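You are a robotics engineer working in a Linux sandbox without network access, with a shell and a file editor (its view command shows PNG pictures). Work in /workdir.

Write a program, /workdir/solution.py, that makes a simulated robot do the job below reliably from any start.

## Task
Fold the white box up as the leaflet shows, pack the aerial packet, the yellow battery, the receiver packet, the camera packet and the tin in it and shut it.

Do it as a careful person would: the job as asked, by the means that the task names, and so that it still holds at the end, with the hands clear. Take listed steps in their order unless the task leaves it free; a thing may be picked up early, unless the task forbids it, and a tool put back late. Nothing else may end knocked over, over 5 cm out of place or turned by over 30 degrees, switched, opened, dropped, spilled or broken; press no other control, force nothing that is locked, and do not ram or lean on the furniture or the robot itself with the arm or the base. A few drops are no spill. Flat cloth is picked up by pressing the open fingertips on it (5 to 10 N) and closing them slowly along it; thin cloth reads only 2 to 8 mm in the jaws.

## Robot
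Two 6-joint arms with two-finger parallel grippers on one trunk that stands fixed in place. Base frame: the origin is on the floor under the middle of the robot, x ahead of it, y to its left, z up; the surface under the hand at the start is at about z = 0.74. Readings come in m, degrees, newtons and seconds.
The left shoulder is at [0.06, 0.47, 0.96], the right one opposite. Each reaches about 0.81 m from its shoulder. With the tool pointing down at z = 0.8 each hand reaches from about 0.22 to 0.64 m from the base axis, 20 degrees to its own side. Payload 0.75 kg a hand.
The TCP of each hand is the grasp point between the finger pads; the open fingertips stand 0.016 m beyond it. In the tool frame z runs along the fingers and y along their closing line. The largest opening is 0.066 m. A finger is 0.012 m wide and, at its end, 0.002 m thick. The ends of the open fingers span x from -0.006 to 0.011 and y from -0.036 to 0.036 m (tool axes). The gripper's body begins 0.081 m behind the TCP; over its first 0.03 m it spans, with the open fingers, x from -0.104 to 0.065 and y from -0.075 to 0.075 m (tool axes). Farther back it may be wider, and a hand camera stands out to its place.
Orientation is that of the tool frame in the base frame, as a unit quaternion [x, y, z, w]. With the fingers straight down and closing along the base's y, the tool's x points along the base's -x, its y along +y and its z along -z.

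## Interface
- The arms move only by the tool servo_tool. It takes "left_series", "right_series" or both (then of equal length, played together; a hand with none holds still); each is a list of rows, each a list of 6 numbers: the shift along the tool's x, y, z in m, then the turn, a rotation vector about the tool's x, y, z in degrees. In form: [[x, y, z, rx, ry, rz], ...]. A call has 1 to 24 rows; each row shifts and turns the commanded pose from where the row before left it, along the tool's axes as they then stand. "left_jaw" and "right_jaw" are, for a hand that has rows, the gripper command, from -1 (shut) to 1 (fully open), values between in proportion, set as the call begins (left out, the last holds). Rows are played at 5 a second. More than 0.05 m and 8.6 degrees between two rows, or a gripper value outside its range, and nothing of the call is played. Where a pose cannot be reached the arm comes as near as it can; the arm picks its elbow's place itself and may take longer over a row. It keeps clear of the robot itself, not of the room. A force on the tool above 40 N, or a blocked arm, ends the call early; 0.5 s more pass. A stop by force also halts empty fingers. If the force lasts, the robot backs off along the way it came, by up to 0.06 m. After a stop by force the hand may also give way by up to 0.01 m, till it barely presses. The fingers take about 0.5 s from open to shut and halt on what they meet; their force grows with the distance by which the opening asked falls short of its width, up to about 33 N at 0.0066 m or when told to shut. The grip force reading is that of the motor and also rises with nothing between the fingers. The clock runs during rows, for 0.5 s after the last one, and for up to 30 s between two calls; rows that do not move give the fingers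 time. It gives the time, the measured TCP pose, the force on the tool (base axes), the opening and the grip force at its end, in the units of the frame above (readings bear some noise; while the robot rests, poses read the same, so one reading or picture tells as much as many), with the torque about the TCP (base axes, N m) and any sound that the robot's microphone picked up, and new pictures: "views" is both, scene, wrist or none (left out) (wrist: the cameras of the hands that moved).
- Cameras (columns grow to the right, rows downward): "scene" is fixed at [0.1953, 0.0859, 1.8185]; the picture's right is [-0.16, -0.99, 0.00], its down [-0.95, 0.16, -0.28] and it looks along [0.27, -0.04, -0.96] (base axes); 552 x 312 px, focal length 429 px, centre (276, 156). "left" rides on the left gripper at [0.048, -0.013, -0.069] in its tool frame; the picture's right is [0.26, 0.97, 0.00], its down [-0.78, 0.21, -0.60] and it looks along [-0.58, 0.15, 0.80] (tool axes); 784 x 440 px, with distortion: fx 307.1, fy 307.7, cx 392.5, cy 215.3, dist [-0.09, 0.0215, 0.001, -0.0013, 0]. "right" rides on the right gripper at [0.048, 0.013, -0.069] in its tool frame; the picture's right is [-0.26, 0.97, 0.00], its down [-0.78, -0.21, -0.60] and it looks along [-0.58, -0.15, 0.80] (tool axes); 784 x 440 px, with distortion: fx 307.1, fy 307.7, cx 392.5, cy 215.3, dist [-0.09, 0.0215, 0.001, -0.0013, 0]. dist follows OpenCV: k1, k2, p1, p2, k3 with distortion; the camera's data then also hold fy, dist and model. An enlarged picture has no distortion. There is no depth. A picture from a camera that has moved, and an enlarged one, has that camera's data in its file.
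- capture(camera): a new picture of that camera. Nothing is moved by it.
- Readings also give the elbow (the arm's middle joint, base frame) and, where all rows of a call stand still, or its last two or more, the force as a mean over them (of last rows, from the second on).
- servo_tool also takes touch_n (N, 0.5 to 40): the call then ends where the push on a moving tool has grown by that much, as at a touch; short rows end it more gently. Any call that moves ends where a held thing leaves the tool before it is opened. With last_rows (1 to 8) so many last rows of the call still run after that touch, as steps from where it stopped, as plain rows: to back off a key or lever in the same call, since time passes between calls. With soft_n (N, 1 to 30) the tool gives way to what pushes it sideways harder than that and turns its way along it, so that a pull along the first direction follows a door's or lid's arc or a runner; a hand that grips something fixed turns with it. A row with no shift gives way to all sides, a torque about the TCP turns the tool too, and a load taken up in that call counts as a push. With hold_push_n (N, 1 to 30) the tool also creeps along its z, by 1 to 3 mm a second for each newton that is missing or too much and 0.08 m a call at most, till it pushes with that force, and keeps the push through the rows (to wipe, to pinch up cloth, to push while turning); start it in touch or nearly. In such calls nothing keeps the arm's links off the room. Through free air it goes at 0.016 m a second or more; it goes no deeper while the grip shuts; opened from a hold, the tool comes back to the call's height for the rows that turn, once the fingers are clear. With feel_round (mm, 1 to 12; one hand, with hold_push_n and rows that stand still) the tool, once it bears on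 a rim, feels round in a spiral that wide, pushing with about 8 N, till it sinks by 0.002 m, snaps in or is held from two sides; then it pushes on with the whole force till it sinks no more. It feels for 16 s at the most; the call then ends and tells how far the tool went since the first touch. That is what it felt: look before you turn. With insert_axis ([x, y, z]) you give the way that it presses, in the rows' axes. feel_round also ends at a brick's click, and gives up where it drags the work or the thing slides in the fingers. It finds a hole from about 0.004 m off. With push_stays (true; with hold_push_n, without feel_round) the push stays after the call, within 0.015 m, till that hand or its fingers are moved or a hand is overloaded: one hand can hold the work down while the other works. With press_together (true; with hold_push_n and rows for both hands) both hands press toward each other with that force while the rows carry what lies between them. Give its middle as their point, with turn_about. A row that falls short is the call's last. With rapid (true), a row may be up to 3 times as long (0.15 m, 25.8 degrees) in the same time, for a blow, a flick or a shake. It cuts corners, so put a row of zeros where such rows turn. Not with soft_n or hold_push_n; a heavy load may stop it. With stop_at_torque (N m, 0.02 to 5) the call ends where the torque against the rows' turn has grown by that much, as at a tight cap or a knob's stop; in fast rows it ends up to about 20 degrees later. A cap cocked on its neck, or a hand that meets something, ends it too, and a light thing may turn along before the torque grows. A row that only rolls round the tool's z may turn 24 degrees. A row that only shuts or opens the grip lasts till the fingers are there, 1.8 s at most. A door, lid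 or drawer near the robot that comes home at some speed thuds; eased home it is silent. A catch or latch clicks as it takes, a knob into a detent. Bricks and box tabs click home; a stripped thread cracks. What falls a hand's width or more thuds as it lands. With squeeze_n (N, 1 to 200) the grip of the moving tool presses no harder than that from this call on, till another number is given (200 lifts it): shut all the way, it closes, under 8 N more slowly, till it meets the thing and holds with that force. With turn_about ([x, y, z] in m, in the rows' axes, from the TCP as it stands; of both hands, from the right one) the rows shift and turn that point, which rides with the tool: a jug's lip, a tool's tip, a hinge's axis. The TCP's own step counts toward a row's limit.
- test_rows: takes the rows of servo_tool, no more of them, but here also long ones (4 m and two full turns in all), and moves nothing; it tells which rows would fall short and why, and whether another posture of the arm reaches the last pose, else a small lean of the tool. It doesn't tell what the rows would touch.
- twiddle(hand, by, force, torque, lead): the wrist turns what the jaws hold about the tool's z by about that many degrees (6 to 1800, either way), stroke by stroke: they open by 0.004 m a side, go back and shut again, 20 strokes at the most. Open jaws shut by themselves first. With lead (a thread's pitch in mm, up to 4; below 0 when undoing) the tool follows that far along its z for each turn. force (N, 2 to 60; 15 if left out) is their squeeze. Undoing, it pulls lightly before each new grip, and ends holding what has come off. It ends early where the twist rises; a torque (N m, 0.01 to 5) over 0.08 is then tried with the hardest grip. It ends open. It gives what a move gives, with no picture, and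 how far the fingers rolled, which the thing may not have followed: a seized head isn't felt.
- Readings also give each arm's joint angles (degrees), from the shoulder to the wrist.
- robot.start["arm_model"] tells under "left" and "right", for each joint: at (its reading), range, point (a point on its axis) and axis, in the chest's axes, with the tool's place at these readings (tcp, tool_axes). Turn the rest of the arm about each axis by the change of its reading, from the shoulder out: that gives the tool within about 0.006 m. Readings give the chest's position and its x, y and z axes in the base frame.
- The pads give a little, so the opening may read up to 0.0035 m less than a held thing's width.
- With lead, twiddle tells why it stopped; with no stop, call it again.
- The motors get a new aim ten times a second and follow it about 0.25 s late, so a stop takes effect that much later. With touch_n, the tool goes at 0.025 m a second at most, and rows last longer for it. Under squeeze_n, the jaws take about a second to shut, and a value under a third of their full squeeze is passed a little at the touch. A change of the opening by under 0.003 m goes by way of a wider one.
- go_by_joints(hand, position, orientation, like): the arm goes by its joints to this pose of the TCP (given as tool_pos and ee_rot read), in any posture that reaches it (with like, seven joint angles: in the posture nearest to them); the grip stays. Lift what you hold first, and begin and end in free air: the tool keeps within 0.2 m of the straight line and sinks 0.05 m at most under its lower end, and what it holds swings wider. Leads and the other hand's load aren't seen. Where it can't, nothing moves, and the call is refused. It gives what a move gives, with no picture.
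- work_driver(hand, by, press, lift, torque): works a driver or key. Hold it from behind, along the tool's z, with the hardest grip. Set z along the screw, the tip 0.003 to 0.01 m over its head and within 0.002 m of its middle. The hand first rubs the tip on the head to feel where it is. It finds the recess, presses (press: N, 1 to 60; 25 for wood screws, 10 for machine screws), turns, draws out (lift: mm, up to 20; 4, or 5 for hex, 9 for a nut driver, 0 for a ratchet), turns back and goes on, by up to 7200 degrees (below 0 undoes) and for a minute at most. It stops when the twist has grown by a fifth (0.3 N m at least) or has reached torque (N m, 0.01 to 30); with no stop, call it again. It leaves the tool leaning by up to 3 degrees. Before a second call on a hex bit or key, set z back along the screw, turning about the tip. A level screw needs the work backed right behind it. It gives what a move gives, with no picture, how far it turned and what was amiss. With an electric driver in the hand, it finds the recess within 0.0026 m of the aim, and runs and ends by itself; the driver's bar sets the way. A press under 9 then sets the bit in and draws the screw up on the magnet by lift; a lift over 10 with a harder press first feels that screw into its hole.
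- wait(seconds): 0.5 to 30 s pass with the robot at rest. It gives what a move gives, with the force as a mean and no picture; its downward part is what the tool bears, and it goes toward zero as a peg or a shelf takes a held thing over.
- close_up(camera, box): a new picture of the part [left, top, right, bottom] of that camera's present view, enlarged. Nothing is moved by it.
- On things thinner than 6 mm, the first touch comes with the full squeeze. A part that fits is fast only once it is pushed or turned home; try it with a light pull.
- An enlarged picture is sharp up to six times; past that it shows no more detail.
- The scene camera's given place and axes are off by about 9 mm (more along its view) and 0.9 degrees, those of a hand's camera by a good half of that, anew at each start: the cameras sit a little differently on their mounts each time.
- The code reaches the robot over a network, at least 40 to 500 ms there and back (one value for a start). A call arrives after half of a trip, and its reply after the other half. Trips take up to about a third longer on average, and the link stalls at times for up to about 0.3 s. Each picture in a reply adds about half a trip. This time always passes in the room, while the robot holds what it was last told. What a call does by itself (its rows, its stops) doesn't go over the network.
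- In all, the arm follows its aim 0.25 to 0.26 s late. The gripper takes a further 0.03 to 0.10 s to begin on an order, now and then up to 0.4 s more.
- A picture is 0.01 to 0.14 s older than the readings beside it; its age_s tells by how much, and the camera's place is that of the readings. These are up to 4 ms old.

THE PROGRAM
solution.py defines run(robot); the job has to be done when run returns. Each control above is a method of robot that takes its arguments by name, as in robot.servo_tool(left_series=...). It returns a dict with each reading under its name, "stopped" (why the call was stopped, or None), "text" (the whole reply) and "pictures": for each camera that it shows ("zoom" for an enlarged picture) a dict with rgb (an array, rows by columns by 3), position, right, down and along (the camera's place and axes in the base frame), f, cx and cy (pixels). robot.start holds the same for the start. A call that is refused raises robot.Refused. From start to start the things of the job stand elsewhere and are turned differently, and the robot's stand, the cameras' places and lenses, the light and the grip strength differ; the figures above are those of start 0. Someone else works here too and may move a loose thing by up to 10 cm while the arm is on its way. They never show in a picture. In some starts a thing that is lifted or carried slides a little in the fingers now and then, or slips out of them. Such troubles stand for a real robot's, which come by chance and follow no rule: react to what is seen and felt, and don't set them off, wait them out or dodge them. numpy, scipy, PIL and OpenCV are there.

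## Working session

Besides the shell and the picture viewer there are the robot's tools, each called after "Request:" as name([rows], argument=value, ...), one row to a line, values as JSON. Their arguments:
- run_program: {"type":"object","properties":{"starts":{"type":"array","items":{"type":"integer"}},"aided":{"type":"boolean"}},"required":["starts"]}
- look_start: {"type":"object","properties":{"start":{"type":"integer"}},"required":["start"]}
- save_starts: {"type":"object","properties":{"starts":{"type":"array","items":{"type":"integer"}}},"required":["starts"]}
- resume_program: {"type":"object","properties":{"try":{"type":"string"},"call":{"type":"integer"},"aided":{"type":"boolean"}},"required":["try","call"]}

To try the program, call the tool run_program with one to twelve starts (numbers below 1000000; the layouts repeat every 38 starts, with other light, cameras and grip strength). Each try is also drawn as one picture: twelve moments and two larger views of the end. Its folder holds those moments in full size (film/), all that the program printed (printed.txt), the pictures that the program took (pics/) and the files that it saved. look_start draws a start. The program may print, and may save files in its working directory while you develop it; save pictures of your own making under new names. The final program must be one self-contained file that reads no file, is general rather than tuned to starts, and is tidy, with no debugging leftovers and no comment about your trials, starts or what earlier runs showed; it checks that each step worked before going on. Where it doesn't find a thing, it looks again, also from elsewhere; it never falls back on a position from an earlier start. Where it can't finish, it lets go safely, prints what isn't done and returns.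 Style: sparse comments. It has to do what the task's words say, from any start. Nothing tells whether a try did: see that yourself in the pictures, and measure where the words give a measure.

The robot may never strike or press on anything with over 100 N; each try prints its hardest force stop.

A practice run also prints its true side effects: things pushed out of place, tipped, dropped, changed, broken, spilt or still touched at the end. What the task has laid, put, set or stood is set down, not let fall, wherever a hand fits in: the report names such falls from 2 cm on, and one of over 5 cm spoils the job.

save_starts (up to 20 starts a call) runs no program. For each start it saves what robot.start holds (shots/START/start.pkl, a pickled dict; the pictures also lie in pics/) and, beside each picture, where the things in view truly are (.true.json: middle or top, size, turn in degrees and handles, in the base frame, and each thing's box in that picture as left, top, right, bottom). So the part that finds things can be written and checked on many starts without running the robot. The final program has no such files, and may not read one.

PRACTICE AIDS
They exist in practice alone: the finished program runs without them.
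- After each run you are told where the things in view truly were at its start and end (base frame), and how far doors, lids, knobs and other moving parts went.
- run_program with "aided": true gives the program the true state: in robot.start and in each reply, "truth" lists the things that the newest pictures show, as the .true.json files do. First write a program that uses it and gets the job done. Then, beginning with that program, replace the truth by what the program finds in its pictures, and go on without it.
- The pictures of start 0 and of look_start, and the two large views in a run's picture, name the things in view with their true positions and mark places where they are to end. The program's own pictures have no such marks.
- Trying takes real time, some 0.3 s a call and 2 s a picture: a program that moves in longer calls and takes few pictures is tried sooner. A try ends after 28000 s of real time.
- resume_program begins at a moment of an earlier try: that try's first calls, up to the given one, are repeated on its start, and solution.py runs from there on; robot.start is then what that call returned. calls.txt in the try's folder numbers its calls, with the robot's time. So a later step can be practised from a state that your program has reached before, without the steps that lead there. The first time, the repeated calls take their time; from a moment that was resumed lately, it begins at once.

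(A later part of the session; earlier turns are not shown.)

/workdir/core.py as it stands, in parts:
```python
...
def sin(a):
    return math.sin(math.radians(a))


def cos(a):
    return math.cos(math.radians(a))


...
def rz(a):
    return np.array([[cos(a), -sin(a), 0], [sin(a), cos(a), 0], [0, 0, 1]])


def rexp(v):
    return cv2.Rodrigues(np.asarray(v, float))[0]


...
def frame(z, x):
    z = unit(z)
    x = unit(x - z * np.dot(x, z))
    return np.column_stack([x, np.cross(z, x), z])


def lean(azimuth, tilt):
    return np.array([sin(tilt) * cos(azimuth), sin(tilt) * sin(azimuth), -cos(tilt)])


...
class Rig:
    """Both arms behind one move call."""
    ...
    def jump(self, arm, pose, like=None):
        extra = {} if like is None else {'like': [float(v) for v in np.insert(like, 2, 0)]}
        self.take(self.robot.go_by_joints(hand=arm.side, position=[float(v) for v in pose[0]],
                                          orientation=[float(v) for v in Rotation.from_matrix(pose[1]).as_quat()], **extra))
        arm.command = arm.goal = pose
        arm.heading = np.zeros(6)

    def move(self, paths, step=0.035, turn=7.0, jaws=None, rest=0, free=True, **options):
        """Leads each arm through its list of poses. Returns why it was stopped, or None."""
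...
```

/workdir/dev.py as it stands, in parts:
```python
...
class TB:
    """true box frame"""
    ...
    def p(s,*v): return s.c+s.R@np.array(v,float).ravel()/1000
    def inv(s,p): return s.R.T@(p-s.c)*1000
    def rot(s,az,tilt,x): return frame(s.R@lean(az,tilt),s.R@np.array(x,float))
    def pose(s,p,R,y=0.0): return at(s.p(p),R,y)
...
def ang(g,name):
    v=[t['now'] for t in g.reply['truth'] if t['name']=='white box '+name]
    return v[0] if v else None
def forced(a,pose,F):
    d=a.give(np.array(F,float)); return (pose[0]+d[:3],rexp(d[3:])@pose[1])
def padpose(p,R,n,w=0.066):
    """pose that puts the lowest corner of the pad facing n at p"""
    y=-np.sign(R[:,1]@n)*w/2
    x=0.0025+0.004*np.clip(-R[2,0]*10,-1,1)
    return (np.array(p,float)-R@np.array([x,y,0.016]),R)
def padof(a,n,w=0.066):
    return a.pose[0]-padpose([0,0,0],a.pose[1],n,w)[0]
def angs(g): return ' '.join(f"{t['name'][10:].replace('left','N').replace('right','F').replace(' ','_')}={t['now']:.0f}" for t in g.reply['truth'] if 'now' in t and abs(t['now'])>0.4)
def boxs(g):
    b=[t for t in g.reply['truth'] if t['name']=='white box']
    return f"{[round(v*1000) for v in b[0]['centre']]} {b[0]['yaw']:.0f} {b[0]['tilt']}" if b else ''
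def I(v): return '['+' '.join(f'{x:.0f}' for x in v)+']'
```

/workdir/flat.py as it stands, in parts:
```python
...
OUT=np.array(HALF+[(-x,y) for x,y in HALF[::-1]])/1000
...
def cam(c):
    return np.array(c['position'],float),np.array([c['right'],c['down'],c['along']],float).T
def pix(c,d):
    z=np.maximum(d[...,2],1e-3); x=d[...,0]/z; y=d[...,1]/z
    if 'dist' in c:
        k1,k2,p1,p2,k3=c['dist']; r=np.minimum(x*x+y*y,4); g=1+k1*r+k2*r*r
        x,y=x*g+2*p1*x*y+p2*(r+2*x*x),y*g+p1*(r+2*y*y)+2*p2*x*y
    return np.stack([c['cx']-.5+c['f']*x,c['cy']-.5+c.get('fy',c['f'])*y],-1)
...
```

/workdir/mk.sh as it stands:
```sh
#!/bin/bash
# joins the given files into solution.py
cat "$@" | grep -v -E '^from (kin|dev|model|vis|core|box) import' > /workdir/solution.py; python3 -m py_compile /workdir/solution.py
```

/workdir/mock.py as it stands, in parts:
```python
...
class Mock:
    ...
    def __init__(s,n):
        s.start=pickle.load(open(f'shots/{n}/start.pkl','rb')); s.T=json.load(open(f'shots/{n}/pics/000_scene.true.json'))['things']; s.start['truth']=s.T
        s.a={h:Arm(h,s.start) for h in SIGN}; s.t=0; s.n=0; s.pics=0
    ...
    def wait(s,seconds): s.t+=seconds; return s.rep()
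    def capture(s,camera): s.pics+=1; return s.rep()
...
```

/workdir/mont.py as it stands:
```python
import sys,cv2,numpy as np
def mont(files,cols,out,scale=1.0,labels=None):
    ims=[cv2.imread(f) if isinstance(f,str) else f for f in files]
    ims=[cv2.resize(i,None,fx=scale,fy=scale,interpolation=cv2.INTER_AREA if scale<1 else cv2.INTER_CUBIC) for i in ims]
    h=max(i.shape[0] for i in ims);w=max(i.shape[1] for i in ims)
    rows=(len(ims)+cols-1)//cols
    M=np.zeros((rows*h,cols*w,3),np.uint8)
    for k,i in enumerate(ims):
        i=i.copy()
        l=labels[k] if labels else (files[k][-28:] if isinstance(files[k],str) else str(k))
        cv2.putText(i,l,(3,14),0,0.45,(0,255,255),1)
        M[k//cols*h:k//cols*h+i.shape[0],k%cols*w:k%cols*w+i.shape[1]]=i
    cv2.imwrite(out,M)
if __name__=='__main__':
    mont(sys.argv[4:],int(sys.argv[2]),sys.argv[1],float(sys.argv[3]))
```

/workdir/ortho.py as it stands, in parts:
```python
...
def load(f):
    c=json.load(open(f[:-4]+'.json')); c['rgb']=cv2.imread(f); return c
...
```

Request:
run_program(starts=[0], aided=true)

```text
start 0: the program ran to its end; ended at 29 s after 18 calls; force stops 0; side effects: spares box is still touched; picture: runs/017_start0/film.png
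truly, at the start (base frame, m): white box middle [0.462, -0.034, 0.741], turned -1.0 degrees; aerial packet middle [0.364, 0.449, 0.751], turned 26.0 degrees; white box inside top [0.463, -0.032, 0.743], turned -1.0 degrees; yellow battery middle [0.47, -0.42, 0.75], turned 4.0 degrees; receiver packet middle [0.505, 0.443, 0.75], turned 167.0 degrees; camera packet middle [0.335, 0.306, 0.751], turned -78.0 degrees; tin middle [0.592, -0.32, 0.751], turned -103.0 degrees; white box lid flap middle [0.466, 0.268, 0.741], turned to 0.0 degrees (shut 90.0, open 0.0); white box lid middle [0.465, 0.172, 0.741], turned to 0.0 degrees (shut 90.0, open 0.0); white box left front ear middle [0.336, -0.14, 0.741], turned to -0.0 degrees (shut 90.0, open 0.0); white box left side middle [0.337, -0.032, 0.741], turned to 0.0 degrees (shut 90.0, open 0.0); white box left lid wing middle [0.35, 0.177, 0.741], turned to 0.0 degrees (shut 90.0, open 0.0); white box right lid wing middle [0.581, 0.174, 0.741], turned to 0.0 degrees (shut 90.0, open 0.0); white box front wall middle [0.461, -0.14, 0.741], turned to -0.0 degrees (shut 90.0, open 0.0); white box wall top middle [0.461, -0.167, 0.741], turned to -0.0 degrees (shut 90.0, open 0.0); white box inner wall middle [0.46, -0.194, 0.741], turned to -0.0 degrees (shut 90.0, open 0.0)
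truly, at the end (base frame, m): white box middle [0.461, -0.032, 0.741], turned -1.0 degrees; aerial packet middle [0.364, 0.449, 0.751], turned 26.0 degrees; white box inside top [0.461, -0.031, 0.743], turned -1.0 degrees; yellow battery middle [0.47, -0.42, 0.75], turned 4.0 degrees; receiver packet middle [0.505, 0.443, 0.75], turned 167.0 degrees; camera packet middle [0.335, 0.306, 0.751], turned -78.0 degrees; tin middle [0.592, -0.32, 0.751], turned -103.0 degrees; white box left side middle [0.335, -0.031, 0.742], turned to 0.6 degrees (shut 90.0, open 0.0); white box left front ear middle [0.334, -0.138, 0.742], turned to 0.0 degrees (shut 90.0, open 0.0); white box front wall middle [0.459, -0.138, 0.742], turned to 0.0 degrees (shut 90.0, open 0.0); white box wall top middle [0.459, -0.166, 0.742], turned to -0.0 degrees (shut 90.0, open 0.0); white box back wall middle [0.462, 0.073, 0.741], turned to 0.1 degrees (shut 90.0, open 0.0); white box right side middle [0.586, -0.034, 0.741], turned to 0.0 degrees (shut 90.0, open 0.0); white box inner wall middle [0.459, -0.192, 0.742], turned to -0.0 degrees (shut 90.0, open 0.0); white box left back ear middle [0.336, 0.074, 0.742], turned to 0.0 degrees (shut 90.0, open 0.0); white box right front ear middle [0.585, -0.141, 0.742], turned to 0.0 degrees (shut 90.0, open 0.0)
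truly, parts that move: white box lid flap turns from 90 (shut) to 0 (open) degrees: 0 at the start, 0 to 0 on the way, 0 at the end; white box lid turns from 90 (shut) to 0 (open) degrees: 0 at the start, 0 to 0 on the way, 0 at the end; white box left front ear turns from 90 (shut) to 0 (open) degrees: -0 at the start, -0 to -0 on the way, 0 at the end; white box left side turns from 90 (shut) to 0 (open) degrees: 0 at the start, 0 to 1.7 on the way, 0.6 at the end; white box left lid wing turns from 90 (shut) to 0 (open) degrees: 0 at the start, 0 to 0 on the way, 0 at the end; white box right lid wing turns from 90 (shut) to 0 (open) degrees: 0 at the start, 0 to 0 on the way, 0 at the end; white box front wall turns from 90 (shut) to 0 (open) degrees: -0 at the start, -0 to -0 on the way, 0 at the end; white box wall top turns from 90 (shut) to 0 (open) degrees: -0 at the start, -0 to -0 on the way, -0 at the end
above [-156.9  -29.8    7.4] F [-2 -2 3] L [-10 -27 11] [-4 4 2] [462, -34, 741] -1 0  
touch [-157.7  -29.6    0.2] F [-3 -4 5] L [-8 -27 10] [-3 4 4] [463, -35, 741] -1 0  
hold [-157.2  -29.1    0.1] F [-4 -4 5] L [-9 -26 10] [4 -6 24] [462, -33, 741] -1 0  
in [-152.   -30.2    0.2] F [-4 -2 2] L [-9 -26 10] [3 -6 23] [462, -33, 741] -1 0  
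in [-151.6  -28.8    0.2] F [-17 -5 6] L [-9 -26 9] [11 -9 24] [462, -33, 741] -1 0  
in [-151.6  -26.     1.1] F [-20 1 -0] L [-10 -26 9] [20 -10 24] [462, -33, 741] -1 0 N_side=0 
in [-151.6  -25.9    1.3] F [-22 1 -0] L [-11 -25 9] [12 -2 26] [462, -33, 741] -1 0 N_side=1 
th4 [-151.5  -28.1    0.3] F [-18 1 -2] L [-11 -25 9] [16 -4 25] [462, -33, 741] -1 0 N_side=1 
th11 [-151.4  -28.8    0.4] F [-22 2 -4] L [-11 -25 9] [15 -3 24] [462, -33, 741] -1 0 N_side=1 
th14 [-151.3  -28.8    1.5] F [-21 1 -3] L [-11 -25 9] [15 -4 26] [462, -33, 741] -1 0 N_side=2 
th17 [-144.   -30.     6.2] F [-1 3 -3] L [-12 -25 9] [11 -2 33] [462, -33, 741] -1 0 N_side=1 
th20 [-118.6  -35.9   18.8] F [1 1 -2] L [-12 -25 9] [13 -1 29] [462, -33, 741] -1 0 N_side=1 
th23 [-121.1  -40.    18. ] F [2 2 -4] L [-13 -25 9] [10 0 30] [461, -33, 741] -1 0 N_side=1 
th26 [-122.5  -38.9   19.7] F [0 1 -2] L [-13 -25 9] [10 1 28] [461, -32, 741] -1 0 N_side=1 
th30 [-121.5  -39.4   21.9] F [-1 1 -2] L [-13 -25 9] [10 1 29] [461, -32, 741] -1 0 N_side=1
```

```bash
cd /workdir
cat > e10.py <<'EOF'
def run(robot):
    g=Rig(robot); L,R=g.arms['left'],g.arms['right']; b=TB(g)
    RL=b.rot(-75,35,[0,1,0]); Z=np.array([0,0,1.0])
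    RR=b.rot(90,60,[-1,0,0]); n=Z
    def s(tag,st=None): print(tag,b.inv(padof(R,n)),'F',I(b.R.T@R.force),'w',round(R.width*1000),'L',I(b.R.T@L.force),boxs(g),angs(g),st or '')
    X=-124
    g.jump(R,padpose(b.p(X,-170,100),RR,n)); g.jump(L,b.pose([-70,60,120],RL))
    g.move({L:b.pose([-70,30,20],RL),R:padpose(b.p(X,-152,20),RR,n)},jaws={L:-1,R:1})
    g.move({L:b.pose([-70,30,12],RL),R:padpose(b.p(X,-142,9),RR,n)},step=0.005)
    g.move({L:b.pose([-70,30,6],RL),R:padpose(b.p(X,-142,1.5),RR,n)},step=0.003,free=False); s('touch')
    hp=L.pose; z0=b.inv(padof(R,n))[2]
    s('hold',g.move({L:forced(L,hp,-20*Z)},step=0.005,free=False))
    def go(tag,y,z,F):
        s(tag,g.move({R:forced(R,padpose(b.p(X,y,z0+z),RR,n),b.R@np.array(F,float))},step=0.004,free=False))
    for i in range(4): go('in',b.inv(padof(R,n))[1]+2,0,[0,min(4*i+4,10),0])
    y0=b.inv(padof(R,n))[1]
    for th in (5,10,15,20,30,40):
        N=10*min(1,(70-th)/50); t=0.5
        go(f'th{th}',y0+59-59*cos(th),59*sin(th),[0,N*cos(th)+t*sin(th),-N*sin(th)+t*cos(th)])
    go('off',y0-5,38,[0,0,0])
    if ang(g,'left front ear')<12: return
    g.move({R:padpose(b.p(X,y0-8,4),RR,n)},step=0.01); s('low')
    g.move({R:padpose(b.p(X,y0+30,4),RR,n)},step=0.01); s('under')
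    P=b.p(X,y0+30,14); G=(P-RR@np.array([0.0025,0,0.016]),RR)
    for k in range(4):
        j=[0.5,0,-0.5,-0.8][k]
        g.move({R:padpose(b.p(X,y0+30,4+2.5*(k+1)),RR,n,0.033*(j+1))},jaws={R:j},rest=2)
    g.move({R:R.goal},jaws={R:-1},rest=3); s('grip'); G=R.goal; H=b.p(-101.5,0,1.5)
    for th in (10,20,30,40,50):
        Q=rexp(b.R[:,1]*np.radians(th))
        s(f'side{th}',g.move({R:(H+Q@(G[0]-H),Q@G[1])},step=0.006,turn=3,free=False))
    g.move({R:R.goal},jaws={R:0},rest=3); s('open')
    robot.capture(camera='right')
    g.move({R:(R.goal[0]-0.06*R.goal[1][:,2],R.goal[1])}); s('out')
    n=b.R[:,0]; Y=-30
    RR=b.rot(72,32,[0,-1,0])
    RR=frame(RR[:,2],np.cross(n,RR[:,2])*np.sign(np.cross(n,RR[:,2])@RR[:,0]))
    g.move({R:[padpose(b.p(-190,-140,80),RR,n),padpose(b.p(-175,Y,80),RR,n)]},jaws={R:1}); s('turned')
    for x,z in ((-112,36),(-102,38),(-92,38),(-84,35),(-76,30)):
        g.move({R:padpose(b.p(-170,Y,6),RR,n)},step=0.01)
        g.move({R:[padpose(b.p(-135,Y,8),RR,n),padpose(b.p(x,Y,z),RR,n)]},step=0.008,free=False); s('over')
        g.move({R:padpose(b.p(-170,Y,z),RR,n)},step=0.01); s('back')
    robot.wait(seconds=20); g.move({R:R.goal}); s('later')
EOF
./mk.sh core.py dev.py e10.py && python3 mock.py 0 2>&1 | grep -v table | head -5
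```

```text
mock ok: calls 17 time 29 pictures 0
```

Request:
run_program(starts=[0], aided=true)

```text
start 0: the program ran to its end; ended at 118 s after 50 calls; force stops 1, the hardest at 40 N; side effects: none; picture: runs/018_start0/film.png
truly, at the start (base frame, m): white box middle [0.462, -0.034, 0.741], turned -1.0 degrees; aerial packet middle [0.364, 0.449, 0.751], turned 26.0 degrees; white box inside top [0.463, -0.032, 0.743], turned -1.0 degrees; yellow battery middle [0.47, -0.42, 0.75], turned 4.0 degrees; receiver packet middle [0.505, 0.443, 0.75], turned 167.0 degrees; camera packet middle [0.335, 0.306, 0.751], turned -78.0 degrees; tin middle [0.592, -0.32, 0.751], turned -103.0 degrees; white box lid flap middle [0.466, 0.268, 0.741], turned to 0.0 degrees (shut 90.0, open 0.0); white box lid middle [0.465, 0.172, 0.741], turned to 0.0 degrees (shut 90.0, open 0.0); white box left front ear middle [0.336, -0.14, 0.741], turned to -0.0 degrees (shut 90.0, open 0.0); white box left side middle [0.337, -0.032, 0.741], turned to 0.0 degrees (shut 90.0, open 0.0); white box left lid wing middle [0.35, 0.177, 0.741], turned to 0.0 degrees (shut 90.0, open 0.0); white box right lid wing middle [0.581, 0.174, 0.741], turned to 0.0 degrees (shut 90.0, open 0.0); white box front wall middle [0.461, -0.14, 0.741], turned to -0.0 degrees (shut 90.0, open 0.0); white box wall top middle [0.461, -0.167, 0.741], turned to -0.0 degrees (shut 90.0, open 0.0); white box inner wall middle [0.46, -0.194, 0.741], turned to -0.0 degrees (shut 90.0, open 0.0)
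truly, at the end (base frame, m): white box middle [0.494, -0.025, 0.741], turned 5.0 degrees; aerial packet middle [0.364, 0.449, 0.751], turned 26.0 degrees; white box inside top [0.494, -0.024, 0.743], turned 5.0 degrees; yellow battery middle [0.47, -0.42, 0.75], turned 4.0 degrees; receiver packet middle [0.505, 0.443, 0.75], turned 167.0 degrees; camera packet middle [0.335, 0.306, 0.751], turned -78.0 degrees; tin middle [0.592, -0.32, 0.751], turned -103.0 degrees; white box left side middle [0.37, -0.036, 0.748], turned to 15.2 degrees (shut 90.0, open 0.0); white box left back ear middle [0.361, 0.068, 0.748], turned to 0.5 degrees (shut 90.0, open 0.0); white box left front ear middle [0.382, -0.142, 0.755], turned to 15.0 degrees (shut 90.0, open 0.0); white box back wall middle [0.485, 0.08, 0.741], turned to 0.0 degrees (shut 90.0, open 0.0); white box left lid wing middle [0.36, 0.173, 0.742], turned to 0.0 degrees (shut 90.0, open 0.0); white box front wall middle [0.504, -0.131, 0.742], turned to 0.0 degrees (shut 90.0, open 0.0); white box lid middle [0.476, 0.18, 0.741], turned to 0.0 degrees (shut 90.0, open 0.0); white box wall top middle [0.506, -0.158, 0.742], turned to -0.0 degrees (shut 90.0, open 0.0); white box inner wall middle [0.509, -0.185, 0.742], turned to -0.0 degrees (shut 90.0, open 0.0)
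truly, parts that move: white box lid flap turns from 90 (shut) to 0 (open) degrees: 0 at the start, 0 to 0 on the way, 0 at the end; white box lid turns from 90 (shut) to 0 (open) degrees: 0 at the start, -0.1 to 0.1 on the way, 0 at the end; white box left front ear turns from 90 (shut) to 0 (open) degrees: -0 at the start, -0.1 to 34.6 on the way, 15 at the end; white box left side turns from 90 (shut) to 0 (open) degrees: 0 at the start, 0 to 36.3 on the way, 15.2 at the end; white box left lid wing turns from 90 (shut) to 0 (open) degrees: 0 at the start, 0 to 0 on the way, 0 at the end; white box right lid wing turns from 90 (shut) to 0 (open) degrees: 0 at the start, 0 to 0 on the way, 0 at the end; white box front wall turns from 90 (shut) to 0 (open) degrees: -0 at the start, -0.1 to -0 on the way, 0 at the end; white box wall top turns from 90 (shut) to 0 (open) degrees: -0 at the start, -0 to -0 on the way, -0 at the end
1.9    3.3] F [-2 -2 3] w 66 L [4 -0 25] [462, -31, 741] -1 0 N_front_ear=15 
grip [-123.9 -114.3   -7.4] F [-1 7 18] w 2 L [3 0 24] [462, -31, 742] -1 0 N_front_ear=34 N_side=1 
side10 [-122.  -115.7   -6.5] F [-7 5 23] w 2 L [3 1 26] [462, -31, 742] -1 0 N_front_ear=32 N_side=10 
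side20 [-123.3 -116.9   -4.4] F [-5 3 18] w 2 L [1 2 27] [462, -31, 741] -1 0 N_front_ear=32 N_side=20 
side30 [-123.9 -117.7   -1.4] F [-4 5 15] w 2 L [2 1 25] [462, -31, 742] -1 0 N_front_ear=32 N_side=29 
side40 [-123.7 -119.4    3.1] F [-23 -5 27] w 2 L [3 -2 28] [462, -31, 743] -1 1 N_front_ear=30 N_side=36 back_wall=1 
side50 [-122.7 -120.3    6.5] F [1 -2 -2] w 2 L [-2 3 6] [464, -31, 744] 0 2 N_front_ear=29 N_side=36 back_wall=2 stopped in row 3 (right hand): the force on the tool passed its limit at 40 N (the readings are from after the stop); the commanded pose is now the measured one
open [-122.4 -120.1    6.8] F [-3 -0 1] w 33 L [-1 1 0] [464, -30, 744] 1 2 N_front_ear=22 N_side=16 N_back_ear=0 back_wall=2 
out [ -99.8 -169.    33.7] F [3 1 -4] w 33 L [0 1 0] [466, -31, 742] 1 0 N_side=16 N_back_ear=0 N_front_ear=15 
turned [-176.9  -31.4   83.2] F [-2 -3 1] w 66 L [-0 0 -0] [466, -31, 742] 1 0 N_side=16 N_back_ear=0 N_front_ear=15 
over [-111.8  -30.4   33.1] F [-0 1 -2] w 66 L [-0 -0 0] [483, -27, 742] 3 0 N_side=15 N_back_ear=0 N_front_ear=15 
back [-170.9  -30.9   32.2] F [2 3 -2] w 66 L [1 -0 -0] [483, -27, 742] 3 0 N_side=15 N_back_ear=0 N_front_ear=15 
over [-101.8  -31.6   35.6] F [-1 0 -4] w 66 L [1 -1 -0] [486, -27, 742] 4 0 N_side=15 N_back_ear=0 N_front_ear=15 
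back [-169.2  -32.3   34.8] F [3 3 -2] w 66 L [-0 0 -0] [486, -27, 742] 4 0 N_side=15 N_back_ear=0 N_front_ear=15 
over [-91.  -31.2  36. ] F [-1 -0 -3] w 66 L [1 -0 1] [486, -27, 742] 4 0 N_side=15 N_back_ear=0 N_front_ear=15 
back [-169.5  -31.8   35.3] F [3 3 -2] w 66 L [0 -1 0] [486, -27, 742] 4 0 N_side=15 N_back_ear=0 N_front_ear=15 
over [-83.8 -30.6  35.3] F [-4 -3 2] w 66 L [-1 0 1] [488, -27, 742] 4 0 N_side=15 N_back_ear=0 N_front_ear=15 
back [-170.6  -31.9   32.1] F [3 3 -1] w 66 L [-0 -0 -1] [488, -27, 742] 4 0 N_side=15 N_back_ear=0 N_front_ear=15 
over [-75.6 -30.3  29. ] F [-3 -1 1] w 66 L [-1 0 0] [494, -25, 741] 5 0 N_side=15 N_back_ear=0 N_front_ear=15 
back [-169.2  -30.9   27.3] F [3 4 -2] w 66 L [-1 0 -0] [494, -25, 741] 5 0 N_side=15 N_back_ear=0 N_front_ear=15 
later [-170.6  -30.2   30. ] F [3 2 -3] w 66 L [0 1 0] [494, -25, 741] 5 0 N_side=15 N_back_ear=0 N_front_ear=15
```

```bash
cd /workdir && head -18 runs/018_start0/printed.txt | cut -c1-200; python3 mont.py v/a.png 1 1 $(ls runs/018_start0/pics/*.png | tail -1)
```

```text
touch [-124.1 -141.5    2.6] F [-3 -6 7] w 66 L [-3 3 5] [463, -34, 741] -1 0  
hold [-123.9 -141.2    2.5] F [-4 -5 8] w 66 L [7 -8 22] [462, -34, 741] -1 0  
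in [-125.  -135.7    4. ] F [-1 -0 -2] w 66 L [8 -7 22] [462, -34, 741] -1 0  
in [-125.2 -133.9    4.4] F [-5 -14 -1] w 66 L [3 -0 28] [462, -33, 741] -1 0 N_side=0 
in [-125.2 -133.     4.4] F [-4 -18 -0] w 66 L [2 2 28] [462, -33, 741] -1 0  
in [-125.3 -132.4    4.1] F [-6 -21 3] w 66 L [1 4 30] [462, -32, 741] -1 0  
th5 [-125.3 -132.2    5. ] F [1 -9 -4] w 66 L [2 1 27] [462, -32, 741] -1 0 N_front_ear=1 
th10 [-125.6 -131.4   10.4] F [1 -11 -2] w 66 L [2 2 28] [462, -32, 741] -1 0 N_front_ear=6 
th15 [-125.2 -130.6   13.9] F [-2 -13 -2] w 66 L [3 2 26] [462, -32, 741] -1 0 N_front_ear=9 N_side=0 
th20 [-125.3 -129.7   17.5] F [-2 -15 -1] w 66 L [2 2 27] [462, -32, 741] -1 0 N_front_ear=13 N_side=0 
th30 [-125.1 -125.8   28.1] F [-4 -14 2] w 66 L [3 2 27] [462, -31, 741] -1 0 N_front_ear=24 N_side=1 
th40 [-125.4 -120.    37.4] F [-2 -9 1] w 66 L [3 2 26] [462, -31, 741] -1 0 N_front_ear=35 N_side=0 
off [-123.6 -137.8   38.5] F [2 1 -3] w 66 L [3 -0 25] [462, -31, 741] -1 0 N_front_ear=12 
low [-123.  -140.8    4.6] F [-2 -1 2] w 66 L [4 -0 24] [462, -31, 741] -1 0 N_front_ear=12 
under [-124.8 -101.9    3.3] F [-2 -2 3] w 66 L [4 -0 25] [462, -31, 741] -1 0 N_front_ear=15 
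grip [-123.9 -114.3   -7.4] F [-1 7 18] w 2 L [3 0 24] [462, -31, 742] -1 0 N_front_ear=34 N_side=1 
side10 [-122.  -115.7   -6.5] F [-7 5 23] w 2 L [3 1 26] [462, -31, 742] -1 0 N_front_ear=32 N_side=10 
side20 [-123.3 -116.9   -4.4] F [-5 3 18] w 2 L [1 2 27] [462, -31, 741] -1 0 N_front_ear=32 N_side=20 
```

View /workdir/v/a.png

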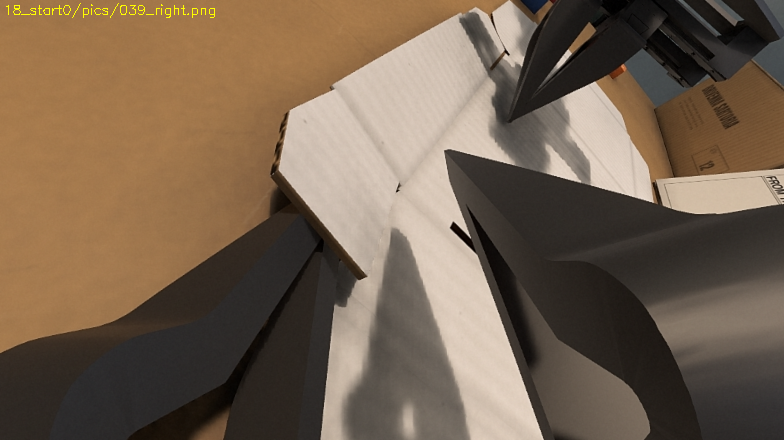

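```bash
cd /workdir
cat > lay.py <<'EOF'
import json,pickle,sys
from flat import OUT,pix,cam
from core import *
from mont import mont
ims=[]
for n in map(int,sys.argv[1:]):
    s=pickle.load(open(f'shots/{n}/start.pkl','rb')); c=s['pictures']['scene']; p,R=cam(c)
    S=0.0035; ys=np.arange(0.7,-0.7,-S); xs=np.arange(0.95,0.0,-S)
    P=np.stack(np.broadcast_arrays(xs[:,None],ys[None,:],0.74),-1); uv=pix(c,(P-p)@R).astype(np.float32)
    o=cv2.remap(c['rgb'][...,::-1].copy(),uv[...,0],uv[...,1],cv2.INTER_LINEAR)
    f=lambda x,y:(int((0.7-y)/S),int((0.95-x)/S))
    for sy in (-.47,.47): cv2.circle(o,f(0.06,sy),int(0.58/S),(0,255,255),1)
    b=[t for t in json.load(open(f'shots/{n}/pics/000_scene.true.json'))['things'] if t['name']=='white box'][0]
    Q=OUT@rz(b['yaw'])[:2,:2].T+b['centre'][:2]
    cv2.polylines(o,[np.array([f(*q) for q in Q])],True,(255,0,255),1); cv2.putText(o,str(n),(5,20),0,0.7,(0,255,0),2)
    ims.append(o)
while len(ims)%4: ims.append(ims[0]*0)
cv2.imwrite('v/a.png',np.vstack([np.hstack(ims[i:i+4]) for i in range(0,len(ims),4)]))
EOF
python3 lay.py 33 35 19 34 15 4 28 20 26 10 6 11 0 14 18 5
```

```text
(no output)
```

View /workdir/v/a.png

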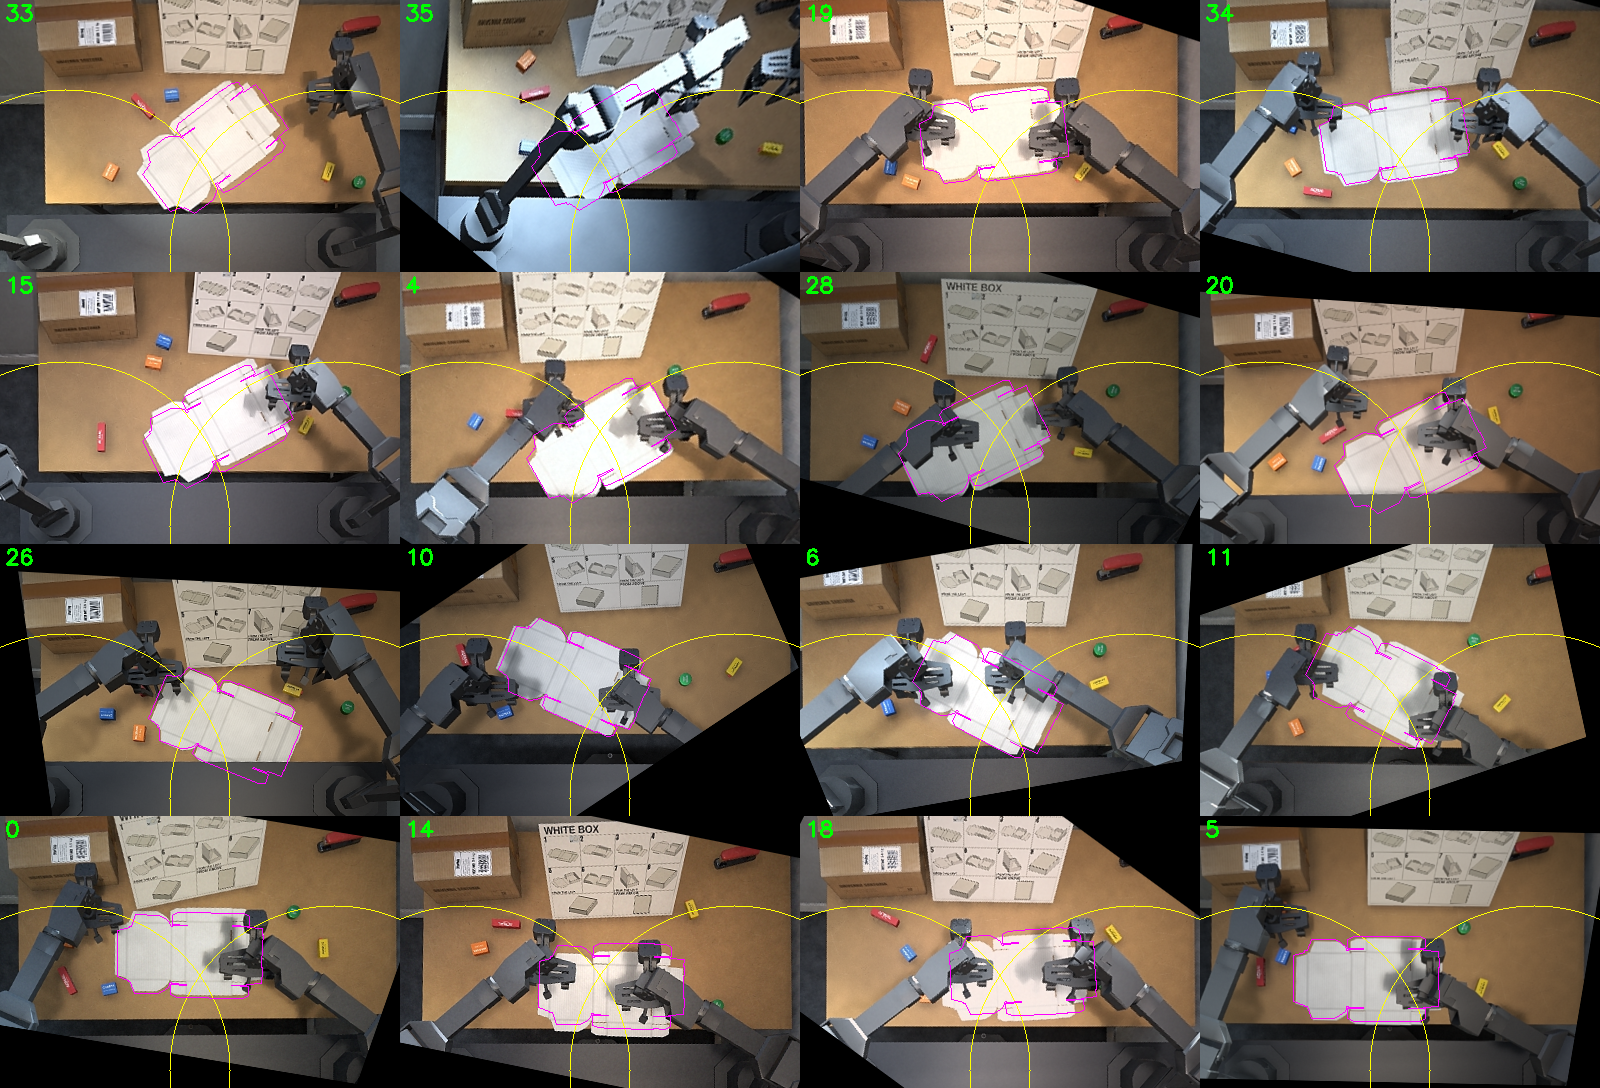

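```bash
cd /workdir
python3 - <<'EOF'
import json,numpy as np,collections,glob
from core import *
D=collections.defaultdict(list)
for n in range(38):
    T={}
    for c in ('scene','left','right'):
        for t in json.load(open(f'shots/{n}/pics/000_{c}.true.json'))['things']: T.setdefault(t['name'],t)
    b=T['white box']; c=np.array(b['centre'])
    yaw=b['yaw']
    if 'white box lid flap' in T:
        v=np.array(T['white box lid flap']['centre'])-c; yaw=np.degrees(np.arctan2(v[1],v[0]))-90
    R=rz(yaw)
    for k,t in T.items():
        if 'pivot' in t:
            D[k+' piv'].append(R.T@(np.array(t['pivot'])-c)*1000); D[k+' mid'].append(R.T@(np.array(t['centre'])-c)*1000)
            for h in t.get('handles',[]): D[k+' han'].append(R.T@(np.array(h)-c)*1000)
        if 'inside' in k: D[k].append(R.T@(np.array(t['top'])-c)*1000)
np.set_printoptions(precision=1,suppress=True)
for k in sorted(D): print(k[10:],len(D[k]),np.mean(D[k],0),end=' | ' if not k.endswith('piv') else '\n')
EOF
python3 - <<'EOF'
import pickle
s=pickle.load(open('/workdir/shots/0/start.pkl','rb'))
print([k for k in s]); print(s['text'][:1500])
EOF
```

```text
back wall mid 28 [ -0.  105.8   0. ] | back wall piv 28 [ 0.  81.6  0. ]
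front wall mid 36 [  -0.1 -105.8    0. ] | front wall piv 36 [  0.1 -81.8   0. ]
inner wall han 25 [   0.  -175.8    0. ] | inner wall mid 25 [  -0.  -160.1    0. ] | inner wall piv 25 [  -0.  -136.5    0. ]
inside 38 [0.  1.6 2. ] | left back ear han 25 [-115.7  125.7    0. ] | left back ear mid 25 [-125.3  105.1    0. ] | left back ear piv 25 [-126.3   78.2    0. ]
left front ear han 33 [-115.8 -130.3    0. ] | left front ear mid 33 [-125.5 -107.5    0. ] | left front ear piv 33 [-126.3  -78.3    0. ]
left lid wing han 22 [-129.2  220.3    0. ] | left lid wing mid 22 [-115.5  209.2    0. ] | left lid wing piv 22 [-97.1 206.3   0. ]
left side mid 34 [-125.6   -0.     0. ] | left side piv 34 [-101.5   -0.1    0. ]
lid flap han 26 [ -0.  314.4   0. ] | lid flap mid 26 [  0.  302.3   0. ] | lid flap piv 26 [  0.1 282.6   0. ]
lid mid 30 [  0.1 206.2   0. ] | lid piv 30 [  0.  129.6   0. ]
right back ear han 10 [121.5 125.6   0. ] | right back ear mid 10 [125.5 105.4   0. ] | right back ear piv 10 [126.3  78.3   0. ]
right front ear han 12 [ 121.3 -130.3    0. ] | right front ear mid 12 [ 125.7 -107.4    0. ] | right front ear piv 12 [126.2 -78.4   0. ]
right lid wing han 26 [129.1 220.3   0. ] | right lid wing mid 26 [115.6 209.3   0. ] | right lid wing piv 26 [ 97.1 206.4   0. ]
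right side mid 8 [125.7  -0.3   0. ] | right side piv 8 [101.5  -0.2   0. ]
wall top mid 28 [   0.  -133.2    0. ] | wall top piv 28 [   0.  -129.6    0. ]
['stopped', 'text', 't', 'left_tool_pos', 'left_ee_rot', 'left_ft_force', 'left_moment', 'left_width', 'left_grasp_force', 'left_joint angles', 'left_elbow', 'right_tool_pos', 'right_ee_rot', 'right_ft_force', 'right_moment', 'right_width', 'right_grasp_force', 'right_joint angles', 'right_elbow', 'chest position', 'chest axes', 'pictures', 'arm_model']
t: 0.0
left_tool_pos: [0.4608, 0.2834, 0.9769]
left_ee_rot: [0.0, 1.0, 0.003, -0.005]
left_ft_force: [0.0, 0.1, -0.8]
left_moment: [-0.01, -0.01, 0.01]
left_width: 0.066
left_grasp_force: 0.1
left_joint angles: [25.0, 17.9, 0.0, 81.8, 0.0, 81.1, 25.0]
left_elbow: [0.195, 0.4069, 1.227]
right_tool_pos: [0.3418, -0.0921, 1.0097]
right_ee_rot: [-0.001, 1.0, -0.005, -0.004]
right_ft_force: [0.5, -0.1, -0.2]
right_moment: [0.0, -0.02, -0.03]
right_width: 0.066
right_grasp_force: 0.1
right_joint angles: [53.3, 23.4, 0.0, 67.0, 0.0, 90.4, 53.2]
right_elbow: [0.164, -0.3309, 1.2121]
chest position: [-0.0001, 0.0, 0.9601]
chest axes: [[1.0, 0.0, 0.0], [0.0, 1.0, 0.0], [0.0, 0.0, 1.0]]
```

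```bash
cd /workdir
cat > e11.py <<'EOF'
def run(robot):
    g=Rig(robot); L,R=g.arms['left'],g.arms['right']
    RR=frame([0,0,-1],np.array([0,1.0,0]))
    g.jump(R,(np.array([0.33,-0.15,0.95]),RR))
    for z in (0.76,0.79,0.82,0.85):
        rows=[list(RR.T@np.array([0,0,z-0.95]))+[0,0,0]]+[list(RR.T@np.array([-0.01,0,0]))+[0,0,0]]*20
        print(z,robot.test_rows(right_series=[[float(v) for v in r] for r in rows])['text'][:420])
    RR=frame(lean(90,60),np.array([1.0,0,0]))
    g.jump(R,(np.array([0.36,-0.15,0.85]),RR))
    for z in (0.76,):
        rows=[list(RR.T@np.array([0,0,z-0.85]))+[0,0,0]]+[list(RR.T@np.array([-0.01,0,0]))+[0,0,0]]*20
        print(z,robot.test_rows(right_series=[[float(v) for v in r] for r in rows])['text'][:420])
    RR=frame(lean(120,75),np.array([0,0,1.0]))
    g.jump(R,(np.array([0.33,-0.05,0.85]),RR))
    robot.capture(camera='right')
EOF
./mk.sh core.py dev.py e11.py
```

```text
(no output)
```

Request:
run_program(starts=[0], aided=true)

```text
start 0: the program ran to its end; ended at 9 s after 9 calls; force stops 0; side effects: none; picture: runs/019_start0/film.png
truly, at the start (base frame, m): white box middle [0.462, -0.034, 0.741], turned -1.0 degrees; aerial packet middle [0.364, 0.449, 0.751], turned 26.0 degrees; white box inside top [0.463, -0.032, 0.743], turned -1.0 degrees; yellow battery middle [0.47, -0.42, 0.75], turned 4.0 degrees; receiver packet middle [0.505, 0.443, 0.75], turned 167.0 degrees; camera packet middle [0.335, 0.306, 0.751], turned -78.0 degrees; tin middle [0.592, -0.32, 0.751], turned -103.0 degrees; white box lid flap middle [0.466, 0.268, 0.741], turned to 0.0 degrees (shut 90.0, open 0.0); white box lid middle [0.465, 0.172, 0.741], turned to 0.0 degrees (shut 90.0, open 0.0);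 white box left front ear middle [0.336, -0.14, 0.741], turned to -0.0 degrees (shut 90.0, open 0.0); white box left side middle [0.337, -0.032, 0.741], turned to 0.0 degrees (shut 90.0, open 0.0); white box left lid wing middle [0.35, 0.177, 0.741], turned to 0.0 degrees (shut 90.0, open 0.0); white box right lid wing middle [0.581, 0.174, 0.741], turned to 0.0 degrees (shut 90.0, open 0.0); white box front wall middle [0.461, -0.14, 0.741], turned to -0.0 degrees (shut 90.0, open 0.0); white box wall top middle [0.461, -0.167, 0.741], turned to -0.0 degrees (shut 90.0, open 0.0); white box inner wall middle [0.46, -0.194, 0.741], turned to -0.0 degrees (shut 90.0, open 0.0)
truly, at the end (base frame, m): white box middle [0.462, -0.034, 0.741], turned -1.0 degrees; aerial packet middle [0.364, 0.449, 0.751], turned 26.0 degrees; white box inside top [0.463, -0.032, 0.743], turned -1.0 degrees; yellow battery middle [0.47, -0.42, 0.75], turned 4.0 degrees; receiver packet middle [0.505, 0.443, 0.75], turned 167.0 degrees; camera packet middle [0.335, 0.306, 0.751], turned -78.0 degrees; tin middle [0.592, -0.32, 0.751], turned -103.0 degrees; white box left side middle [0.337, -0.032, 0.741], turned to 0.0 degrees (shut 90.0, open 0.0); white box left front ear middle [0.336, -0.14, 0.741], turned to -0.0 degrees (shut 90.0, open 0.0); white box left back ear middle [0.338, 0.073, 0.741], turned to 0.0 degrees (shut 90.0, open 0.0); white box front wall middle [0.461, -0.14, 0.741], turned to -0.0 degrees (shut 90.0, open 0.0); white box wall top middle [0.461, -0.167, 0.741], turned to -0.0 degrees (shut 90.0, open 0.0); white box back wall middle [0.464, 0.072, 0.741], turned to -0.0 degrees (shut 90.0, open 0.0); white box inner wall middle [0.46, -0.194, 0.741],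 turned to -0.0 degrees (shut 90.0, open 0.0); white box lid flap middle [0.466, 0.268, 0.741], turned to 0.0 degrees (shut 90.0, open 0.0); white box left lid wing middle [0.35, 0.177, 0.741], turned to 0.0 degrees (shut 90.0, open 0.0)
truly, parts that move: white box lid flap turns from 90 (shut) to 0 (open) degrees: 0 at the start, 0 to 0 on the way, 0 at the end; white box lid turns from 90 (shut) to 0 (open) degrees: 0 at the start, 0 to 0 on the way, 0 at the end; white box left front ear turns from 90 (shut) to 0 (open) degrees: -0 at the start, -0 to -0 on the way, -0 at the end; white box left side turns from 90 (shut) to 0 (open) degrees: 0 at the start, 0 to 0 on the way, 0 at the end; white box left lid wing turns from 90 (shut) to 0 (open) degrees: 0 at the start, 0 to 0 on the way, 0 at the end; white box right lid wing turns from 90 (shut) to 0 (open) degrees: 0 at the start, 0 to 0 on the way, 0 at the end; white box front wall turns from 90 (shut) to 0 (open) degrees: -0 at the start, -0 to -0 on the way, -0 at the end; white box wall top turns from 90 (shut) to 0 (open) degrees: -0 at the start, -0 to -0 on the way, -0 at the end
0.76 right hand would fall short: row 9, 10, 11, 12, 13, 14, 15, 16, 17, 18, 19, 20, 21 (row 9: the arm would meet the robot's body; short by 0.004 m and 0.0 degrees; no clear posture reaches the last pose from here)
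0.79 right hand would fall short: row 11, 12, 13, 14, 15, 16, 17, 18, 19, 20, 21 (row 11: the arm would meet the robot's body; short by 0.006 m and 0.0 degrees; no clear posture reaches the last pose from here)
0.82 right hand would fall short: row 12, 13, 14, 15, 16, 17, 18, 19, 20, 21 (row 12: the arm would meet the robot's body; short by 0.006 m and 0.0 degrees; no clear posture reaches the last pose from here)
0.85 right hand would fall short: row 13, 14, 15, 16, 17, 18, 19, 20, 21 (row 13: the arm would meet the robot's body; short by 0.004 m and 0.0 degrees; no clear posture reaches the last pose from here)
0.76 right hand would fall short: row 9, 10, 11, 12, 13, 14, 15, 16, 17, 18, 19, 20, 21 (row 9: the arm would meet the robot's body; short by 0.012 m and 0.0 degrees; no clear posture reaches the last pose from here)
```

```bash
cd /workdir && python3 mont.py v/a.png 1 1 $(ls runs/019_start0/pics/*.png | tail -1)
```

```text
(no output)
```

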